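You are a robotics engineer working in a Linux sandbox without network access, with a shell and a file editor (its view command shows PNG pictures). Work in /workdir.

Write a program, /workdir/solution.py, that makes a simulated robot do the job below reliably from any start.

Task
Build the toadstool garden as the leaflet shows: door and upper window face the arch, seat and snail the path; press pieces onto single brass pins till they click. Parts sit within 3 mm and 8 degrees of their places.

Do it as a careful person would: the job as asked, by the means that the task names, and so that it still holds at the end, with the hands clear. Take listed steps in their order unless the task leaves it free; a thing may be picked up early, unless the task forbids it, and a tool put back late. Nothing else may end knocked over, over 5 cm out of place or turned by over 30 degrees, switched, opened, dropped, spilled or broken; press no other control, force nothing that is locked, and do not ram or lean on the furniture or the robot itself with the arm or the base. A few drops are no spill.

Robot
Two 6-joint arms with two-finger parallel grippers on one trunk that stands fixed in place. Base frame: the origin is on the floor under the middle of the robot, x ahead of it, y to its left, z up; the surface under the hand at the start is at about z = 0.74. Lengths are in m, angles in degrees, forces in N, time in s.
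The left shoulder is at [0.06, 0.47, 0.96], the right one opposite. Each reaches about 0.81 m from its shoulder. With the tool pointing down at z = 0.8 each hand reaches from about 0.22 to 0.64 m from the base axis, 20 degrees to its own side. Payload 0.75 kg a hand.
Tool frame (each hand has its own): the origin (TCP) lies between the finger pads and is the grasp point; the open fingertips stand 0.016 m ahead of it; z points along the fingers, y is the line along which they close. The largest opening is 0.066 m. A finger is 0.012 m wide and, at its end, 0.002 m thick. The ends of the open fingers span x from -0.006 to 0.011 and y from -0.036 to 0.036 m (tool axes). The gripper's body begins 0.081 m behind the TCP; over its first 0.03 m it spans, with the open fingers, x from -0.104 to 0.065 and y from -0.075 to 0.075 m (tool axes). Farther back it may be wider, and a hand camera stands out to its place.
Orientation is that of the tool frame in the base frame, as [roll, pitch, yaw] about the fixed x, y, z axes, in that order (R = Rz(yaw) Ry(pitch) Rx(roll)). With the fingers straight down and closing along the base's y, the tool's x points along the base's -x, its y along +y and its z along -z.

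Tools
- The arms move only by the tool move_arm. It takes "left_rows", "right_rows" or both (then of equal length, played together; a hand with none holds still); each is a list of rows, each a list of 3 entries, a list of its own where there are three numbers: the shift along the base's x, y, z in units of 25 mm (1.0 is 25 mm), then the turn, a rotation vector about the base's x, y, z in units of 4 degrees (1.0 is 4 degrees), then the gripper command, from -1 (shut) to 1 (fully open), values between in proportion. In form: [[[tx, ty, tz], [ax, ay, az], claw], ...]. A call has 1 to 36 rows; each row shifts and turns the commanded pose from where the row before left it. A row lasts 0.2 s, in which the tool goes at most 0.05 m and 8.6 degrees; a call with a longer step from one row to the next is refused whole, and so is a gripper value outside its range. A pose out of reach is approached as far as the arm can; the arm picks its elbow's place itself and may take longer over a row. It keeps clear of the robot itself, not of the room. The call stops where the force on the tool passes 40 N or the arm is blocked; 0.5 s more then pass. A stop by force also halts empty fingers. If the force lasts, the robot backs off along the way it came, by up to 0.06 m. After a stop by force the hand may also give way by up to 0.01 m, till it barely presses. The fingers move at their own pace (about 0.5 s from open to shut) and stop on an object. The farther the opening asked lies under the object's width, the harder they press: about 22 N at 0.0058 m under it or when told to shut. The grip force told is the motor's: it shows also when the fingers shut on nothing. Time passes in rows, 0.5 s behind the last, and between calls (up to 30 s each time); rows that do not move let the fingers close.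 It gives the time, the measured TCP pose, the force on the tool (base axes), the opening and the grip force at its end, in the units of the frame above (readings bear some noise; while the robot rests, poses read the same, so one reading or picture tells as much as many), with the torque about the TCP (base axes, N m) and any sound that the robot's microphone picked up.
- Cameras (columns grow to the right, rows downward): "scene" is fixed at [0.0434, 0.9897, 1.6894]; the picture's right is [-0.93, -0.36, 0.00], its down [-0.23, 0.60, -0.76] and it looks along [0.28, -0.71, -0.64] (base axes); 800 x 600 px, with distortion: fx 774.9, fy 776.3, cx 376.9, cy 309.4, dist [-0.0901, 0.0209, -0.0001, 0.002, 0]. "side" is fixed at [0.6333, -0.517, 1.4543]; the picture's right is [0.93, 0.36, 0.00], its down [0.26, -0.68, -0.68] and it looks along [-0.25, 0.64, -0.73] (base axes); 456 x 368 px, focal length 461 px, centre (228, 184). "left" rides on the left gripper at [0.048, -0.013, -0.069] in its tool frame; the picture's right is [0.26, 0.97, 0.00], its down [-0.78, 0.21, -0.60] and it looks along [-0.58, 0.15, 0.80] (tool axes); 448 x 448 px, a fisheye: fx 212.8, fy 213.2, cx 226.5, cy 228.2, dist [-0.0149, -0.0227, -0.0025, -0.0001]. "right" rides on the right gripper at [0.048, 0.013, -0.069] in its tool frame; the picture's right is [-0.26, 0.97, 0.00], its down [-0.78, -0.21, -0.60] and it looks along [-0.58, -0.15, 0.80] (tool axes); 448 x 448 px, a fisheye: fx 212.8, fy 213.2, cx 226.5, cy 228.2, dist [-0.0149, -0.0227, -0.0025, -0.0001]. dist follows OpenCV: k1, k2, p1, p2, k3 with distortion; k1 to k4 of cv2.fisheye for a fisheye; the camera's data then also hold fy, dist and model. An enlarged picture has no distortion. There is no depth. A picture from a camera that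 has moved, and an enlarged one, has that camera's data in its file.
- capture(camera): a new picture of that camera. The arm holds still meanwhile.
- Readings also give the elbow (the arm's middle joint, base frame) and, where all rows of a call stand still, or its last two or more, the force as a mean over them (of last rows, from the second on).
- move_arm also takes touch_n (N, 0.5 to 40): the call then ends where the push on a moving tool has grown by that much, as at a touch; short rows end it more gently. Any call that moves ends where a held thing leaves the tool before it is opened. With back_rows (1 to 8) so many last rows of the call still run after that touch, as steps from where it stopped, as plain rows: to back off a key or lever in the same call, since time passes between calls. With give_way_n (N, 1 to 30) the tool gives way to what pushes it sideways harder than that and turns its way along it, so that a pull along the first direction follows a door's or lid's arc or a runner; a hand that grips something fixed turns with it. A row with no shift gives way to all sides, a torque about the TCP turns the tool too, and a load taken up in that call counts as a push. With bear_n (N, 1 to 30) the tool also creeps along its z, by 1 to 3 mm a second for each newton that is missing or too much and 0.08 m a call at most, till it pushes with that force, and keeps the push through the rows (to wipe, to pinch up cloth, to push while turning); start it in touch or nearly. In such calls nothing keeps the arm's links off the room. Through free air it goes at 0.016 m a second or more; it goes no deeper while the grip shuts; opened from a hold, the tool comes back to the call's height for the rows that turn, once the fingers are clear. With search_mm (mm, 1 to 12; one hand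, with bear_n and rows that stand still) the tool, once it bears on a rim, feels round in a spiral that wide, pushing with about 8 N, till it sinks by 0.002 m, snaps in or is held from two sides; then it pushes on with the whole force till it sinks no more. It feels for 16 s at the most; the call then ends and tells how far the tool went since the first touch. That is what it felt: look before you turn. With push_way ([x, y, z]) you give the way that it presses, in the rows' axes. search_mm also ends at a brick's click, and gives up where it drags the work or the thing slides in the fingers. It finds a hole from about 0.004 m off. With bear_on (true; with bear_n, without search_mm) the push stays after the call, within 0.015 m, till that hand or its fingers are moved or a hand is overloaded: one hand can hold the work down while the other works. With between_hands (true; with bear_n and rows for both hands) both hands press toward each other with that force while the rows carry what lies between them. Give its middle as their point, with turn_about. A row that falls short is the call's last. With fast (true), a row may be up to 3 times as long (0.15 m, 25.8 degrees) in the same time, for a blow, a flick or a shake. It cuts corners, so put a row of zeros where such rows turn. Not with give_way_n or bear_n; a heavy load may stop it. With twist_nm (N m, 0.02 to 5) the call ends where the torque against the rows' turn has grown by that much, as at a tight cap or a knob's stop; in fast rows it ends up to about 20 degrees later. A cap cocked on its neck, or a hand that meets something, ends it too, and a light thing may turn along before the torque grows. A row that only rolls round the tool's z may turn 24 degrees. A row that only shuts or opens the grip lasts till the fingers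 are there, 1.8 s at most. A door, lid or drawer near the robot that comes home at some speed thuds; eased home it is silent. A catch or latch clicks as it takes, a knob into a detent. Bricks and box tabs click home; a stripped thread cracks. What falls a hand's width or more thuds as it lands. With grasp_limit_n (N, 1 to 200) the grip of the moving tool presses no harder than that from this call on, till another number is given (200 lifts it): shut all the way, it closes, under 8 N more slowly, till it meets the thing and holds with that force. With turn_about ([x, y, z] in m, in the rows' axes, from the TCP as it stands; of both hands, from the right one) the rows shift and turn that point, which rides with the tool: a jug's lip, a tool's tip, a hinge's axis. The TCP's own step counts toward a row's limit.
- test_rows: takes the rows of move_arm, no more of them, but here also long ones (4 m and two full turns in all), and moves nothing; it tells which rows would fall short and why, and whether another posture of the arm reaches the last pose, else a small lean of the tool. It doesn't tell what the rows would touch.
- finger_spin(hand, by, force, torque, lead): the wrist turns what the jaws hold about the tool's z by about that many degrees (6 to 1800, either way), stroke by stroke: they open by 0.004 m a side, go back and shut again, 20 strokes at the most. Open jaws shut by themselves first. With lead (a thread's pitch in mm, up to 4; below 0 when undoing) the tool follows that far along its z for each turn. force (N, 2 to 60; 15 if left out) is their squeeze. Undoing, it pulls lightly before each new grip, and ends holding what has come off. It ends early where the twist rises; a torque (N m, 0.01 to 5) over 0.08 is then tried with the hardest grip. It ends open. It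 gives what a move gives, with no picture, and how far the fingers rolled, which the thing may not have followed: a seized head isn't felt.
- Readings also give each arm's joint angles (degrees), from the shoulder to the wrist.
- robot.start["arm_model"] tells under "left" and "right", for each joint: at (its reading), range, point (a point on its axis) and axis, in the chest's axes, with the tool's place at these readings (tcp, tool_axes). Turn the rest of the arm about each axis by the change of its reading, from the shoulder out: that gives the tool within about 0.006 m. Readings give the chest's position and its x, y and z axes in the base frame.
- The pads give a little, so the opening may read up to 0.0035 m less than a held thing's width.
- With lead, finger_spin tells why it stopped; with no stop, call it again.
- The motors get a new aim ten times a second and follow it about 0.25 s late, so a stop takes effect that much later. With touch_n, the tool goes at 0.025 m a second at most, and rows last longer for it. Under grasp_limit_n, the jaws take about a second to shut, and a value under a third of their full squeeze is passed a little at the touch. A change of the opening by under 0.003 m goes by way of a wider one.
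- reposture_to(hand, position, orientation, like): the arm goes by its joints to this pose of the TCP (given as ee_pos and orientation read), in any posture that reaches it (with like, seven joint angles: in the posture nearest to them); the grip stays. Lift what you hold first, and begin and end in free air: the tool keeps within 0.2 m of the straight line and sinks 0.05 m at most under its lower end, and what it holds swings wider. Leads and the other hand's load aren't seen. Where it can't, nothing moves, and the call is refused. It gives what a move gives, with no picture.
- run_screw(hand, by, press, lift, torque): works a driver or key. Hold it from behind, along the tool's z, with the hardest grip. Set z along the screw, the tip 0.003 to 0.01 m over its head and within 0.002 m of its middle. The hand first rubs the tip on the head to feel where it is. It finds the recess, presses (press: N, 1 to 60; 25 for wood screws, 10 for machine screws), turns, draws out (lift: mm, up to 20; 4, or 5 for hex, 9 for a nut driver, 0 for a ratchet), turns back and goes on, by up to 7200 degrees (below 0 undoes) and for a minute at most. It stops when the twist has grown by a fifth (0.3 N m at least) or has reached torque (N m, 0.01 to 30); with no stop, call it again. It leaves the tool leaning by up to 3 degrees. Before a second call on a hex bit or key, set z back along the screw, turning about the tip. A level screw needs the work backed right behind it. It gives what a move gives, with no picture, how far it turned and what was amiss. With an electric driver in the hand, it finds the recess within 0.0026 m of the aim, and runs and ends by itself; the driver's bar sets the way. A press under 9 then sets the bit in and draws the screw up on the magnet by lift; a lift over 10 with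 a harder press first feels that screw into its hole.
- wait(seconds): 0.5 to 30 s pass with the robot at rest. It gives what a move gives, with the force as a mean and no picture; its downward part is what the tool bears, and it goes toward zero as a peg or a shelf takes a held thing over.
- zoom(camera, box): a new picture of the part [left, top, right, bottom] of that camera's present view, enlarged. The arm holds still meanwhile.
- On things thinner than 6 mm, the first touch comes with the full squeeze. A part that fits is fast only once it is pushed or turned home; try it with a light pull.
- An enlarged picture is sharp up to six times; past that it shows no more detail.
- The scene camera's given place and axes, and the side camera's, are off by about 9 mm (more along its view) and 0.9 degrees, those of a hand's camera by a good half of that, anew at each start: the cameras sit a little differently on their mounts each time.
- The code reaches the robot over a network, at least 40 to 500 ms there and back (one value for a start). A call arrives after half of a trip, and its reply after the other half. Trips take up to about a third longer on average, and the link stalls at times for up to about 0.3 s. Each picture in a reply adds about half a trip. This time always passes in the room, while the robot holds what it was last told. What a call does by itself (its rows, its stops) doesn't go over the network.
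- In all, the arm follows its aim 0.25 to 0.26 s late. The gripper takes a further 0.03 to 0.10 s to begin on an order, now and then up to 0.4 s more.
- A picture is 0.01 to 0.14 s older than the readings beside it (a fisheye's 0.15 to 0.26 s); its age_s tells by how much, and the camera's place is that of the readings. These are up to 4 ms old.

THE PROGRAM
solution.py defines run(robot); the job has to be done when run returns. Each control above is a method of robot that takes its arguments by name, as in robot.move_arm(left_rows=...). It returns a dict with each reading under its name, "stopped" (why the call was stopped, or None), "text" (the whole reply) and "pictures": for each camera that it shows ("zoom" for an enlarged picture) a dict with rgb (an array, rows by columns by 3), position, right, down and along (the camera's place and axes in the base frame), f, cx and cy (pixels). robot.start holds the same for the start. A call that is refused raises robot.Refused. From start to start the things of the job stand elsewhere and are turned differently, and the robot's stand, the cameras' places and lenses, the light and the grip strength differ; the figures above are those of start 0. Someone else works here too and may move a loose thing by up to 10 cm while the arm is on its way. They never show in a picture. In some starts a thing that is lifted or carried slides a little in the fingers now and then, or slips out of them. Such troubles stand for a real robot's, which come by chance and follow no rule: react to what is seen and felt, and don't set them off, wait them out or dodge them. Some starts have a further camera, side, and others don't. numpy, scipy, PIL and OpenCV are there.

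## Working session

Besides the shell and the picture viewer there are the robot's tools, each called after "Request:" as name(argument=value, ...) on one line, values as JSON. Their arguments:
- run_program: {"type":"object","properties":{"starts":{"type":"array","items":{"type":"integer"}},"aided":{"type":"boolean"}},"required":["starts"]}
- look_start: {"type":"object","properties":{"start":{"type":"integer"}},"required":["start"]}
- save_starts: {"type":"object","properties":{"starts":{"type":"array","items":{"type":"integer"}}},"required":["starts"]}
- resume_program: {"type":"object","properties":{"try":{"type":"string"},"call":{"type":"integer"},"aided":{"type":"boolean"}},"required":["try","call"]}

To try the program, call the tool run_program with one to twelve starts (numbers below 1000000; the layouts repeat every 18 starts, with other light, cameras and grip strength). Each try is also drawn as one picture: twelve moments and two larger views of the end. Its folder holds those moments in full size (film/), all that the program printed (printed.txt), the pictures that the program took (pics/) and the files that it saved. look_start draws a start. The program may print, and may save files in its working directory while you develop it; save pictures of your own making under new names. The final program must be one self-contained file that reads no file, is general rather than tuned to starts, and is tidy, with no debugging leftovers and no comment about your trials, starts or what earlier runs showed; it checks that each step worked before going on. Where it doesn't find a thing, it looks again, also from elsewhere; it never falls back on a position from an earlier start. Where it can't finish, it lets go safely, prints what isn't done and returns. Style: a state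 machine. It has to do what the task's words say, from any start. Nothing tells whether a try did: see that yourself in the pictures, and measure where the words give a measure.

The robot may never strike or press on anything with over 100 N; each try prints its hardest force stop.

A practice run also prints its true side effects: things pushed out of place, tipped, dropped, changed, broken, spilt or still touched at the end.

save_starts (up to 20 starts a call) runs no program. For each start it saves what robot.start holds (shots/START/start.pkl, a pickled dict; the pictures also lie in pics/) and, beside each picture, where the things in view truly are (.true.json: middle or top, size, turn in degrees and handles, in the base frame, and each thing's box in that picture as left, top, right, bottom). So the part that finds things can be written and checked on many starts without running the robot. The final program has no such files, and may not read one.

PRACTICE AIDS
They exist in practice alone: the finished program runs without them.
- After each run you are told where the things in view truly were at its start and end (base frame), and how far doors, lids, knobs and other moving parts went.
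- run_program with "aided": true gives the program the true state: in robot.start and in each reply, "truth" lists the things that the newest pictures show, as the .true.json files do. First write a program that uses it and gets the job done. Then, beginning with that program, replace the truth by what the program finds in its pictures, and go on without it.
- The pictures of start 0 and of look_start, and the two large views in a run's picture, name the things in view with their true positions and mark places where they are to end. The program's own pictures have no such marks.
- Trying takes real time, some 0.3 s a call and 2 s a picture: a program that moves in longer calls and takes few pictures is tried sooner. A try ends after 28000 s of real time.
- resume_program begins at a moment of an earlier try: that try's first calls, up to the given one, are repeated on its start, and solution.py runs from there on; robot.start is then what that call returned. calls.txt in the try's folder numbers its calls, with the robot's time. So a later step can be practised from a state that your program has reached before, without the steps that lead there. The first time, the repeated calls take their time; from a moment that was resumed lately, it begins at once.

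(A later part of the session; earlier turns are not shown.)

Request:
run_program(starts=[114,121,122,123,124,125,126,127,128])

```text
start 114: the program ran to its end; ended at 1279 s after 962 calls; force stops 0; side effects: none; picture: runs/034_start114/film.png
truly, at the start (base frame, m): garden base middle [0.482, 0.062, 0.753], turned -90.0 degrees; picket fence middle [0.336, -0.148, 0.755], turned -14.0 degrees; picket fence middle [0.403, -0.162, 0.755], turned 48.0 degrees; picket fence middle [0.64, 0.05, 0.755], turned -79.0 degrees; picket fence middle [0.355, 0.013, 0.755], turned 127.0 degrees; rose arch middle [0.487, -0.122, 0.768], turned -84.0 degrees; blue garden seat middle [0.498, -0.191, 0.755], turned 101.0 degrees; orange snail middle [0.366, 0.075, 0.756], turned -85.0 degrees; battery tea light middle [0.416, 0.321, 0.757], turned -167.0 degrees; lower cottage storey middle [0.383, 0.245, 0.763], turned -58.0 degrees; upper cottage storey middle [0.512, 0.319, 0.767], turned -101.0 degrees; red cottage roof middle [0.622, 0.26, 0.771], turned -178.0 degrees; stone well middle [0.372, -0.097, 0.75], turned -59.0 degrees; tiny yellow toadstool middle [0.611, -0.159, 0.758], turned 107.0 degrees; tiny purple toadstool middle [0.661, -0.195, 0.758], turned -87.0 degrees; tiny orange toadstool middle [0.64, -0.044, 0.758], turned -56.0 degrees
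truly, at the end (base frame, m): garden base middle [0.482, 0.062, 0.753], turned -90.0 degrees; picket fence middle [0.446, -0.044, 0.773], turned 0.0 degrees; picket fence middle [0.41, 0.007, 0.773], turned 90.0 degrees; picket fence middle [0.411, 0.117, 0.773], turned -90.0 degrees; picket fence middle [0.446, 0.168, 0.773], turned -180.0 degrees; rose arch middle [0.411, 0.063, 0.786], turned -90.0 degrees; blue garden seat middle [0.449, 0.03, 0.773], turned 179.0 degrees; orange snail middle [0.498, -0.035, 0.774], turned -89.0 degrees; battery tea light middle [0.513, 0.062, 0.775], turned 70.0 degrees; lower cottage storey middle [0.513, 0.063, 0.781], turned -91.0 degrees; upper cottage storey middle [0.513, 0.062, 0.824], turned -89.0 degrees; red cottage roof middle [0.513, 0.062, 0.872], turned 167.0 degrees; stone well middle [0.448, -0.011, 0.768], turned -63.0 degrees; tiny yellow toadstool middle [0.492, 0.134, 0.776], turned -172.0 degrees; tiny purple toadstool middle [0.446, 0.132, 0.776], turned -87.0 degrees; tiny orange toadstool middle [0.49, 0.007, 0.776], turned 24.0 degrees
trouble: the arm was stopped: stopped in row 11 (left hand): the held thing left the tool; the commanded pose is now the measured one
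the garden is built

start 121: the program ran to its end; ended at 1175 s after 873 calls; force stops 0; side effects: none; picture: runs/034_start121/film.png
truly, at the start (base frame, m): garden base middle [0.479, -0.103, 0.753], turned -90.0 degrees; picket fence middle [0.516, -0.335, 0.755], turned -52.0 degrees; picket fence middle [0.355, -0.292, 0.755], turned -130.0 degrees; picket fence middle [0.621, -0.01, 0.755], turned 50.0 degrees; picket fence middle [0.623, -0.151, 0.755], turned 107.0 degrees; rose arch middle [0.616, -0.267, 0.768], turned -106.0 degrees; blue garden seat middle [0.756, -0.342, 0.755], turned -6.0 degrees; orange snail middle [0.611, -0.354, 0.756], turned -20.0 degrees; battery tea light middle [0.338, 0.018, 0.757], turned 7.0 degrees; lower cottage storey middle [0.405, 0.097, 0.763], turned -75.0 degrees; upper cottage storey middle [0.485, 0.142, 0.767], turned -110.0 degrees; red cottage roof middle [0.582, 0.112, 0.771], turned -90.0 degrees; stone well middle [0.298, -0.333, 0.75], turned 117.0 degrees; tiny yellow toadstool middle [0.278, -0.054, 0.758], turned -95.0 degrees; tiny purple toadstool middle [0.462, -0.305, 0.758], turned -178.0 degrees; tiny orange toadstool middle [0.278, -0.147, 0.758], turned -57.0 degrees
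truly, at the end (base frame, m): garden base middle [0.479, -0.103, 0.753], turned -90.0 degrees; picket fence middle [0.442, -0.209, 0.773], turned -1.0 degrees; picket fence middle [0.408, -0.158, 0.773], turned -90.0 degrees; picket fence middle [0.443, 0.003, 0.773], turned -1.0 degrees; picket fence middle [0.408, -0.048, 0.773], turned 90.0 degrees; rose arch middle [0.408, -0.103, 0.786], turned -90.0 degrees; blue garden seat middle [0.446, -0.136, 0.773], turned 179.0 degrees; orange snail middle [0.496, -0.2, 0.774], turned -91.0 degrees; battery tea light middle [0.51, -0.103, 0.775], turned -3.0 degrees; lower cottage storey middle [0.511, -0.104, 0.781], turned -89.0 degrees; upper cottage storey middle [0.511, -0.105, 0.824], turned -85.0 degrees; red cottage roof middle [0.511, -0.105, 0.872], turned -134.0 degrees; stone well middle [0.445, -0.176, 0.768], turned 176.0 degrees; tiny yellow toadstool middle [0.489, -0.031, 0.776], turned 179.0 degrees; tiny purple toadstool middle [0.443, -0.033, 0.776], turned -119.0 degrees; tiny orange toadstool middle [0.487, -0.158, 0.776], turned 98.0 degrees
trouble: the lower storey is not where it was
trouble: the arm was stopped: stopped in row 9 (right hand): the held thing left the tool; the commanded pose is now the measured one
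the garden is built

start 122: the program ran to its end; ended at 1436 s after 898 calls; force stops 0; side effects: none; picture: runs/034_start122/film.png
truly, at the start (base frame, m): garden base middle [0.482, -0.088, 0.753], turned -90.0 degrees; picket fence middle [0.309, -0.157, 0.755], turned 32.0 degrees; picket fence middle [0.291, -0.359, 0.755], turned -83.0 degrees; picket fence middle [0.327, -0.225, 0.755], turned 164.0 degrees; picket fence middle [0.576, -0.327, 0.755], turned 103.0 degrees; rose arch middle [0.52, -0.254, 0.768], turned -53.0 degrees; blue garden seat middle [0.448, -0.258, 0.755], turned 84.0 degrees; orange snail middle [0.621, -0.096, 0.756], turned -125.0 degrees; battery tea light middle [0.373, -0.292, 0.757], turned -99.0 degrees; lower cottage storey middle [0.318, 0.158, 0.763], turned 153.0 degrees; upper cottage storey middle [0.468, 0.104, 0.767], turned -108.0 degrees; red cottage roof middle [0.619, 0.131, 0.771], turned -90.0 degrees; stone well middle [0.628, -0.148, 0.75], turned 74.0 degrees; tiny yellow toadstool middle [0.607, -0.233, 0.758], turned -94.0 degrees; tiny purple toadstool middle [0.296, -0.105, 0.758], turned -156.0 degrees; tiny orange toadstool middle [0.289, -0.299, 0.758], turned 145.0 degrees
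truly, at the end (base frame, m): garden base middle [0.482, -0.088, 0.753], turned -90.0 degrees; picket fence middle [0.41, -0.143, 0.773], turned 89.0 degrees; picket fence middle [0.446, 0.019, 0.773], turned 180.0 degrees; picket fence middle [0.446, -0.193, 0.773], turned 180.0 degrees; picket fence middle [0.411, -0.032, 0.773], turned 90.0 degrees; rose arch middle [0.41, -0.088, 0.786], turned 90.0 degrees; blue garden seat middle [0.449, -0.121, 0.773], turned -179.0 degrees; orange snail middle [0.498, -0.185, 0.774], turned -89.0 degrees; battery tea light middle [0.514, -0.088, 0.775], turned -22.0 degrees; lower cottage storey middle [0.515, -0.088, 0.781], turned -91.0 degrees; upper cottage storey middle [0.514, -0.088, 0.824], turned -91.0 degrees; red cottage roof middle [0.514, -0.088, 0.872], turned -137.0 degrees; stone well middle [0.448, -0.161, 0.768], turned 144.0 degrees; tiny yellow toadstool middle [0.492, -0.016, 0.776], turned -94.0 degrees; tiny purple toadstool middle [0.446, -0.018, 0.776], turned -178.0 degrees; tiny orange toadstool middle [0.49, -0.143, 0.776], turned 108.0 degrees
trouble: the fingers missed the tree
trouble: the arm was stopped: stopped in row 8 (right hand): the held thing left the tool; the commanded pose is now the measured one
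the garden is built

start 123: the program ran to its end; ended at 1077 s after 860 calls; force stops 0; side effects: none; picture: runs/034_start123/film.png
truly, at the start (base frame, m): garden base middle [0.479, 0.022, 0.753], turned -91.0 degrees; picket fence middle [0.575, -0.239, 0.755], turned 113.0 degrees; picket fence middle [0.62, -0.138, 0.755], turned -90.0 degrees; picket fence middle [0.341, 0.011, 0.755], turned 44.0 degrees; picket fence middle [0.295, -0.126, 0.755], turned 90.0 degrees; rose arch middle [0.513, -0.151, 0.768], turned -78.0 degrees; blue garden seat middle [0.334, -0.15, 0.755], turned -69.0 degrees; orange snail middle [0.433, -0.138, 0.756], turned -174.0 degrees; battery tea light middle [0.322, 0.169, 0.757], turned -87.0 degrees; lower cottage storey middle [0.407, 0.197, 0.763], turned -75.0 degrees; upper cottage storey middle [0.474, 0.274, 0.767], turned -101.0 degrees; red cottage roof middle [0.626, 0.228, 0.771], turned -87.0 degrees; stone well middle [0.525, -0.228, 0.75], turned 145.0 degrees; tiny yellow toadstool middle [0.646, -0.199, 0.758], turned 83.0 degrees; tiny purple toadstool middle [0.578, -0.156, 0.758], turned -84.0 degrees; tiny orange toadstool middle [0.424, -0.193, 0.758], turned 169.0 degrees
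truly, at the end (base frame, m): garden base middle [0.479, 0.022, 0.753], turned -91.0 degrees; picket fence middle [0.408, 0.077, 0.773], turned 90.0 degrees; picket fence middle [0.444, 0.129, 0.773], turned -1.0 degrees; picket fence middle [0.441, -0.084, 0.773], turned -1.0 degrees; picket fence middle [0.407, -0.033, 0.773], turned -91.0 degrees; rose arch middle [0.407, 0.022, 0.786], turned -91.0 degrees; blue garden seat middle [0.445, -0.011, 0.773], turned 179.0 degrees; orange snail middle [0.494, -0.075, 0.774], turned -91.0 degrees; battery tea light middle [0.511, 0.021, 0.775], turned 1.0 degrees; lower cottage storey middle [0.511, 0.022, 0.781], turned -91.0 degrees; upper cottage storey middle [0.51, 0.022, 0.824], turned -90.0 degrees; red cottage roof middle [0.51, 0.022, 0.872], turned -106.0 degrees; stone well middle [0.444, -0.051, 0.768], turned -151.0 degrees; tiny yellow toadstool middle [0.489, 0.094, 0.776], turned 85.0 degrees; tiny purple toadstool middle [0.443, 0.092, 0.776], turned -116.0 degrees; tiny orange toadstool middle [0.486, -0.033, 0.776], turned 164.0 degrees
trouble: the fingers missed the tree
the garden is built

start 124: the program ran to its end; ended at 1454 s after 831 calls; force stops 0; side effects: none; picture: runs/034_start124/film.png
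truly, at the start (base frame, m): garden base middle [0.491, 0.017, 0.753], turned -90.0 degrees; picket fence middle [0.332, -0.107, 0.755], turned 147.0 degrees; picket fence middle [0.344, -0.178, 0.755], turned 60.0 degrees; picket fence middle [0.266, -0.149, 0.755], turned 102.0 degrees; picket fence middle [0.692, -0.231, 0.755], turned 81.0 degrees; rose arch middle [0.54, -0.154, 0.768], turned -57.0 degrees; blue garden seat middle [0.626, 0.117, 0.755], turned -65.0 degrees; orange snail middle [0.439, -0.217, 0.756], turned 94.0 degrees; battery tea light middle [0.356, 0.109, 0.757], turned 70.0 degrees; lower cottage storey middle [0.405, 0.212, 0.763], turned -77.0 degrees; upper cottage storey middle [0.485, 0.242, 0.767], turned -110.0 degrees; red cottage roof middle [0.589, 0.236, 0.771], turned -88.0 degrees; stone well middle [0.642, -0.1, 0.75], turned 138.0 degrees; tiny yellow toadstool middle [0.412, -0.15, 0.758], turned -176.0 degrees; tiny purple toadstool middle [0.372, -0.252, 0.758], turned 11.0 degrees; tiny orange toadstool middle [0.591, -0.183, 0.758], turned 101.0 degrees
truly, at the end (base frame, m): garden base middle [0.491, 0.017, 0.753], turned -90.0 degrees; picket fence middle [0.42, -0.038, 0.773], turned -90.0 degrees; picket fence middle [0.455, -0.089, 0.773], turned 0.0 degrees; picket fence middle [0.419, 0.072, 0.773], turned 90.0 degrees; picket fence middle [0.455, 0.123, 0.773], turned 0.0 degrees; rose arch middle [0.419, 0.017, 0.786], turned -90.0 degrees; blue garden seat middle [0.458, -0.016, 0.773], turned -180.0 degrees; orange snail middle [0.508, -0.079, 0.774], turned -90.0 degrees; battery tea light middle [0.523, 0.017, 0.775], turned 119.0 degrees; lower cottage storey middle [0.522, 0.018, 0.781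], turned -90.0 degrees; upper cottage storey middle [0.521, 0.018, 0.824], turned -89.0 degrees; red cottage roof middle [0.521, 0.018, 0.872], turned -131.0 degrees; stone well middle [0.457, -0.056, 0.768], turned -105.0 degrees; tiny yellow toadstool middle [0.501, 0.089, 0.776], turned 102.0 degrees; tiny purple toadstool middle [0.455, 0.087, 0.776], turned -69.0 degrees; tiny orange toadstool middle [0.499, -0.038, 0.776], turned 169.0 degrees
the garden is built

start 125: the program ran to its end; ended at 1037 s after 783 calls; force stops 0; side effects: none; picture: runs/034_start125/film.png
truly, at the start (base frame, m): garden base middle [0.482, 0.112, 0.753], turned -90.0 degrees; picket fence middle [0.391, -0.103, 0.755], turned -113.0 degrees; picket fence middle [0.616, -0.095, 0.755], turned -97.0 degrees; picket fence middle [0.626, 0.116, 0.755], turned -68.0 degrees; picket fence middle [0.562, -0.123, 0.755], turned 97.0 degrees; rose arch middle [0.506, -0.078, 0.768], turned -65.0 degrees; blue garden seat middle [0.348, 0.001, 0.755], turned -141.0 degrees; orange snail middle [0.671, -0.144, 0.756], turned -138.0 degrees; battery tea light middle [0.331, 0.066, 0.757], turned -99.0 degrees; lower cottage storey middle [0.43, 0.33, 0.763], turned -69.0 degrees; upper cottage storey middle [0.319, 0.265, 0.767], turned 168.0 degrees; red cottage roof middle [0.59, 0.334, 0.771], turned -90.0 degrees; stone well middle [0.455, -0.063, 0.75], turned 135.0 degrees; tiny yellow toadstool middle [0.309, -0.059, 0.758], turned -6.0 degrees; tiny purple toadstool middle [0.344, 0.13, 0.758], turned -17.0 degrees; tiny orange toadstool middle [0.274, 0.11, 0.758], turned 15.0 degrees
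truly, at the end (base frame, m): garden base middle [0.482, 0.112, 0.753], turned -90.0 degrees; picket fence middle [0.446, 0.007, 0.773], turned -180.0 degrees; picket fence middle [0.445, 0.218, 0.773], turned 0.0 degrees; picket fence middle [0.41, 0.167, 0.773], turned -91.0 degrees; picket fence middle [0.41, 0.057, 0.773], turned 90.0 degrees; rose arch middle [0.41, 0.112, 0.786], turned -90.0 degrees; blue garden seat middle [0.449, 0.079, 0.773], turned 179.0 degrees; orange snail middle [0.499, 0.016, 0.774], turned -90.0 degrees; battery tea light middle [0.514, 0.113, 0.775], turned -37.0 degrees; lower cottage storey middle [0.513, 0.113, 0.781], turned -90.0 degrees; upper cottage storey middle [0.513, 0.113, 0.824], turned -89.0 degrees; red cottage roof middle [0.513, 0.113, 0.872], turned -119.0 degrees; stone well middle [0.448, 0.039, 0.768], turned -148.0 degrees; tiny yellow toadstool middle [0.491, 0.184, 0.776], turned 27.0 degrees; tiny purple toadstool middle [0.445, 0.182, 0.776], turned -117.0 degrees; tiny orange toadstool middle [0.49, 0.057, 0.776], turned 147.0 degrees
the garden is built

start 126: the program ran to its end; ended at 1176 s after 767 calls; force stops 0; side effects: none; picture: runs/034_start126/film.png
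truly, at the start (base frame, m): garden base middle [0.483, 0.11, 0.753], turned -89.0 degrees; picket fence middle [0.615, 0.215, 0.755], turned -56.0 degrees; picket fence middle [0.584, -0.132, 0.755], turned 158.0 degrees; picket fence middle [0.453, -0.077, 0.755], turned 178.0 degrees; picket fence middle [0.448, -0.121, 0.755], turned -8.0 degrees; rose arch middle [0.514, -0.063, 0.768], turned -60.0 degrees; blue garden seat middle [0.572, -0.052, 0.755], turned 84.0 degrees; orange snail middle [0.338, 0.153, 0.756], turned 91.0 degrees; battery tea light middle [0.309, 0.095, 0.757], turned -41.0 degrees; lower cottage storey middle [0.397, 0.291, 0.763], turned 96.0 degrees; upper cottage storey middle [0.486, 0.342, 0.767], turned -116.0 degrees; red cottage roof middle [0.608, 0.333, 0.771], turned 93.0 degrees; stone well middle [0.646, -0.138, 0.75], turned -21.0 degrees; tiny yellow toadstool middle [0.359, 0.001, 0.758], turned -83.0 degrees; tiny purple toadstool middle [0.3, -0.093, 0.758], turned -153.0 degrees; tiny orange toadstool middle [0.309, 0.033, 0.758], turned 163.0 degrees
truly, at the end (base frame, m): garden base middle [0.483, 0.111, 0.753], turned -89.0 degrees; picket fence middle [0.412, 0.165, 0.773], turned -89.0 degrees; picket fence middle [0.446, 0.217, 0.773], turned -179.0 degrees; picket fence middle [0.413, 0.055, 0.773], turned -90.0 degrees; picket fence middle [0.448, 0.004, 0.773], turned 0.0 degrees; rose arch middle [0.412, 0.11, 0.786], turned -90.0 degrees; blue garden seat middle [0.45, 0.078, 0.773], turned 180.0 degrees; orange snail middle [0.501, 0.015, 0.774], turned -90.0 degrees; battery tea light middle [0.515, 0.111, 0.775], turned -61.0 degrees; lower cottage storey middle [0.516, 0.111, 0.781], turned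 -90.0 degrees; upper cottage storey middle [0.516, 0.111, 0.824], turned -89.0 degrees; red cottage roof middle [0.515, 0.112, 0.872], turned 64.0 degrees; stone well middle [0.45, 0.037, 0.768], turned 37.0 degrees; tiny yellow toadstool middle [0.493, 0.183, 0.776], turned -57.0 degrees; tiny purple toadstool middle [0.447, 0.18, 0.776], turned 156.0 degrees; tiny orange toadstool middle [0.492, 0.056, 0.776], turned -107.0 degrees
the garden is built

start 127: the program ran to its end; ended at 1552 s after 920 calls; force stops 0; side effects: none; picture: runs/034_start127/film.png
truly, at the start (base frame, m): garden base middle [0.482, 0.062, 0.753], turned -90.0 degrees; picket fence middle [0.612, -0.186, 0.755], turned 32.0 degrees; picket fence middle [0.368, -0.159, 0.755], turned 65.0 degrees; picket fence middle [0.321, 0.099, 0.755], turned 147.0 degrees; picket fence middle [0.491, -0.184, 0.755], turned -113.0 degrees; rose arch middle [0.522, -0.112, 0.768], turned -78.0 degrees; blue garden seat middle [0.636, -0.058, 0.755], turned 136.0 degrees; orange snail middle [0.626, -0.006, 0.756], turned 87.0 degrees; battery tea light middle [0.282, 0.33, 0.757], turned 86.0 degrees; lower cottage storey middle [0.351, 0.264, 0.763], turned 9.0 degrees; upper cottage storey middle [0.468, 0.259, 0.767], turned -89.0 degrees; red cottage roof middle [0.595, 0.271, 0.771], turned -101.0 degrees; stone well middle [0.294, -0.187, 0.75], turned 145.0 degrees; tiny yellow toadstool middle [0.423, -0.139, 0.758], turned -74.0 degrees; tiny purple toadstool middle [0.337, -0.013, 0.758], turned 152.0 degrees; tiny orange toadstool middle [0.36, -0.084, 0.758], turned -124.0 degrees
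truly, at the end (base frame, m): garden base middle [0.482, 0.062, 0.753], turned -90.0 degrees; picket fence middle [0.411, 0.008, 0.773], turned 90.0 degrees; picket fence middle [0.446, -0.043, 0.773], turned 0.0 degrees; picket fence middle [0.445, 0.168, 0.773], turned -180.0 degrees; picket fence middle [0.411, 0.117, 0.773], turned -90.0 degrees; rose arch middle [0.411, 0.063, 0.786], turned -90.0 degrees; blue garden seat middle [0.449, 0.03, 0.773], turned 180.0 degrees; orange snail middle [0.499, -0.034, 0.774], turned -90.0 degrees; battery tea light middle [0.514, 0.062, 0.775], turned -7.0 degrees; lower cottage storey middle [0.513, 0.063, 0.781], turned -89.0 degrees; upper cottage storey middle [0.513, 0.063, 0.824], turned -91.0 degrees; red cottage roof middle [0.513, 0.063, 0.872], turned -101.0 degrees; stone well middle [0.448, -0.011, 0.768], turned 141.0 degrees; tiny yellow toadstool middle [0.492, 0.134, 0.776], turned -155.0 degrees; tiny purple toadstool middle [0.446, 0.132, 0.776], turned 98.0 degrees; tiny orange toadstool middle [0.49, 0.007, 0.776], turned -79.0 degrees
trouble: the fingers missed the snail
the garden is built

start 128: the program ran to its end; ended at 1203 s after 822 calls; force stops 0; side effects: none; picture: runs/034_start128/film.png
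truly, at the start (base frame, m): garden base middle [0.487, 0.069, 0.753], turned -87.0 degrees; picket fence middle [0.611, -0.115, 0.755], turned 32.0 degrees; picket fence middle [0.692, -0.188, 0.755], turned -119.0 degrees; picket fence middle [0.418, -0.118, 0.755], turned 102.0 degrees; picket fence middle [0.509, -0.144, 0.755], turned 151.0 degrees; rose arch middle [0.62, -0.005, 0.768], turned -72.0 degrees; blue garden seat middle [0.602, -0.176, 0.755], turned -98.0 degrees; orange snail middle [0.27, 0.028, 0.756], turned -107.0 degrees; battery tea light middle [0.321, -0.079, 0.757], turned 168.0 degrees; lower cottage storey middle [0.404, 0.257, 0.763], turned -78.0 degrees; upper cottage storey middle [0.485, 0.292, 0.767], turned -110.0 degrees; red cottage roof middle [0.582, 0.262, 0.771], turned -90.0 degrees; stone well middle [0.429, -0.211, 0.75], turned -57.0 degrees; tiny yellow toadstool middle [0.344, 0.134, 0.758], turned 47.0 degrees; tiny purple toadstool middle [0.494, -0.196, 0.758], turned -137.0 degrees; tiny orange toadstool middle [0.347, -0.005, 0.758], turned 41.0 degrees
truly, at the end (base frame, m): garden base middle [0.486, 0.069, 0.753], turned -87.0 degrees; picket fence middle [0.412, 0.121, 0.773], turned 92.0 degrees; picket fence middle [0.445, 0.174, 0.773], turned 3.0 degrees; picket fence middle [0.418, 0.011, 0.773], turned 92.0 degrees; picket fence middle [0.456, -0.038, 0.773], turned -177.0 degrees; rose arch middle [0.415, 0.066, 0.786], turned 93.0 degrees; blue garden seat middle [0.455, 0.035, 0.773], turned -177.0 degrees; orange snail middle [0.508, -0.026, 0.774], turned -88.0 degrees; battery tea light middle [0.517, 0.071, 0.775], turned -163.0 degrees; lower cottage storey middle [0.518, 0.071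, 0.781], turned -87.0 degrees; upper cottage storey middle [0.518, 0.071, 0.824], turned -87.0 degrees; red cottage roof middle [0.518, 0.071, 0.872], turned -117.0 degrees; stone well middle [0.456, -0.005, 0.768], turned -42.0 degrees; tiny yellow toadstool middle [0.492, 0.142, 0.776], turned 61.0 degrees; tiny purple toadstool middle [0.447, 0.137, 0.776], turned -166.0 degrees; tiny orange toadstool middle [0.497, 0.015, 0.776], turned 73.0 degrees
the garden is built
```

```bash
cd /workdir; python dev/ends.py 034 ; ls runs/034_start121 runs/034_start121/film; cat dev/ends.py
```

```text
runs/034_start121:
calls.txt
film
film.png
pics
printed.txt
solution.py

runs/034_start121/film:
00_0s.png
01_40s.png
02_81s.png
03_132s.png
04_211s.png
05_292s.png
06_407s.png
07_559s.png
08_769s.png
09_901s.png
10_1053s.png
11_1175s.png
import glob,sys,cv2,numpy as np,json
ims=[]
for d in sorted(glob.glob(f'/workdir/runs/{int(sys.argv[1]):03d}_start*'),key=lambda d:int(d.split('_start')[1])):
    P=sorted(glob.glob(d+'/pics/*zoom.png'),key=lambda f:int(f.split('/')[-1].split('_')[0]))
    F=[json.load(open(f[:-3]+'json')) for f in P[-25:]]
    fs=[f.get('f') or f.get('focal') or f.get('fx') for f in F]; k=int(np.argmax(fs))
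    k=max(i for i,f in enumerate(fs) if f>0.97*max(fs))
    col=[]
    for f in (P[-25:][k],P[-1]):
        im=cv2.resize(cv2.imread(f),(250,250),interpolation=cv2.INTER_AREA)[::-1,::-1].copy(); cv2.putText(im,d.split('_start')[1],(3,14),0,0.5,(0,255,255),1); col.append(im)
    ims.append(np.hstack(col))
while len(ims)%3: ims.append(ims[0]*0)
cv2.imwrite('/workdir/dev/v.png',np.vstack([np.hstack(ims[i:i+3]) for i in range(0,len(ims),3)]))
```

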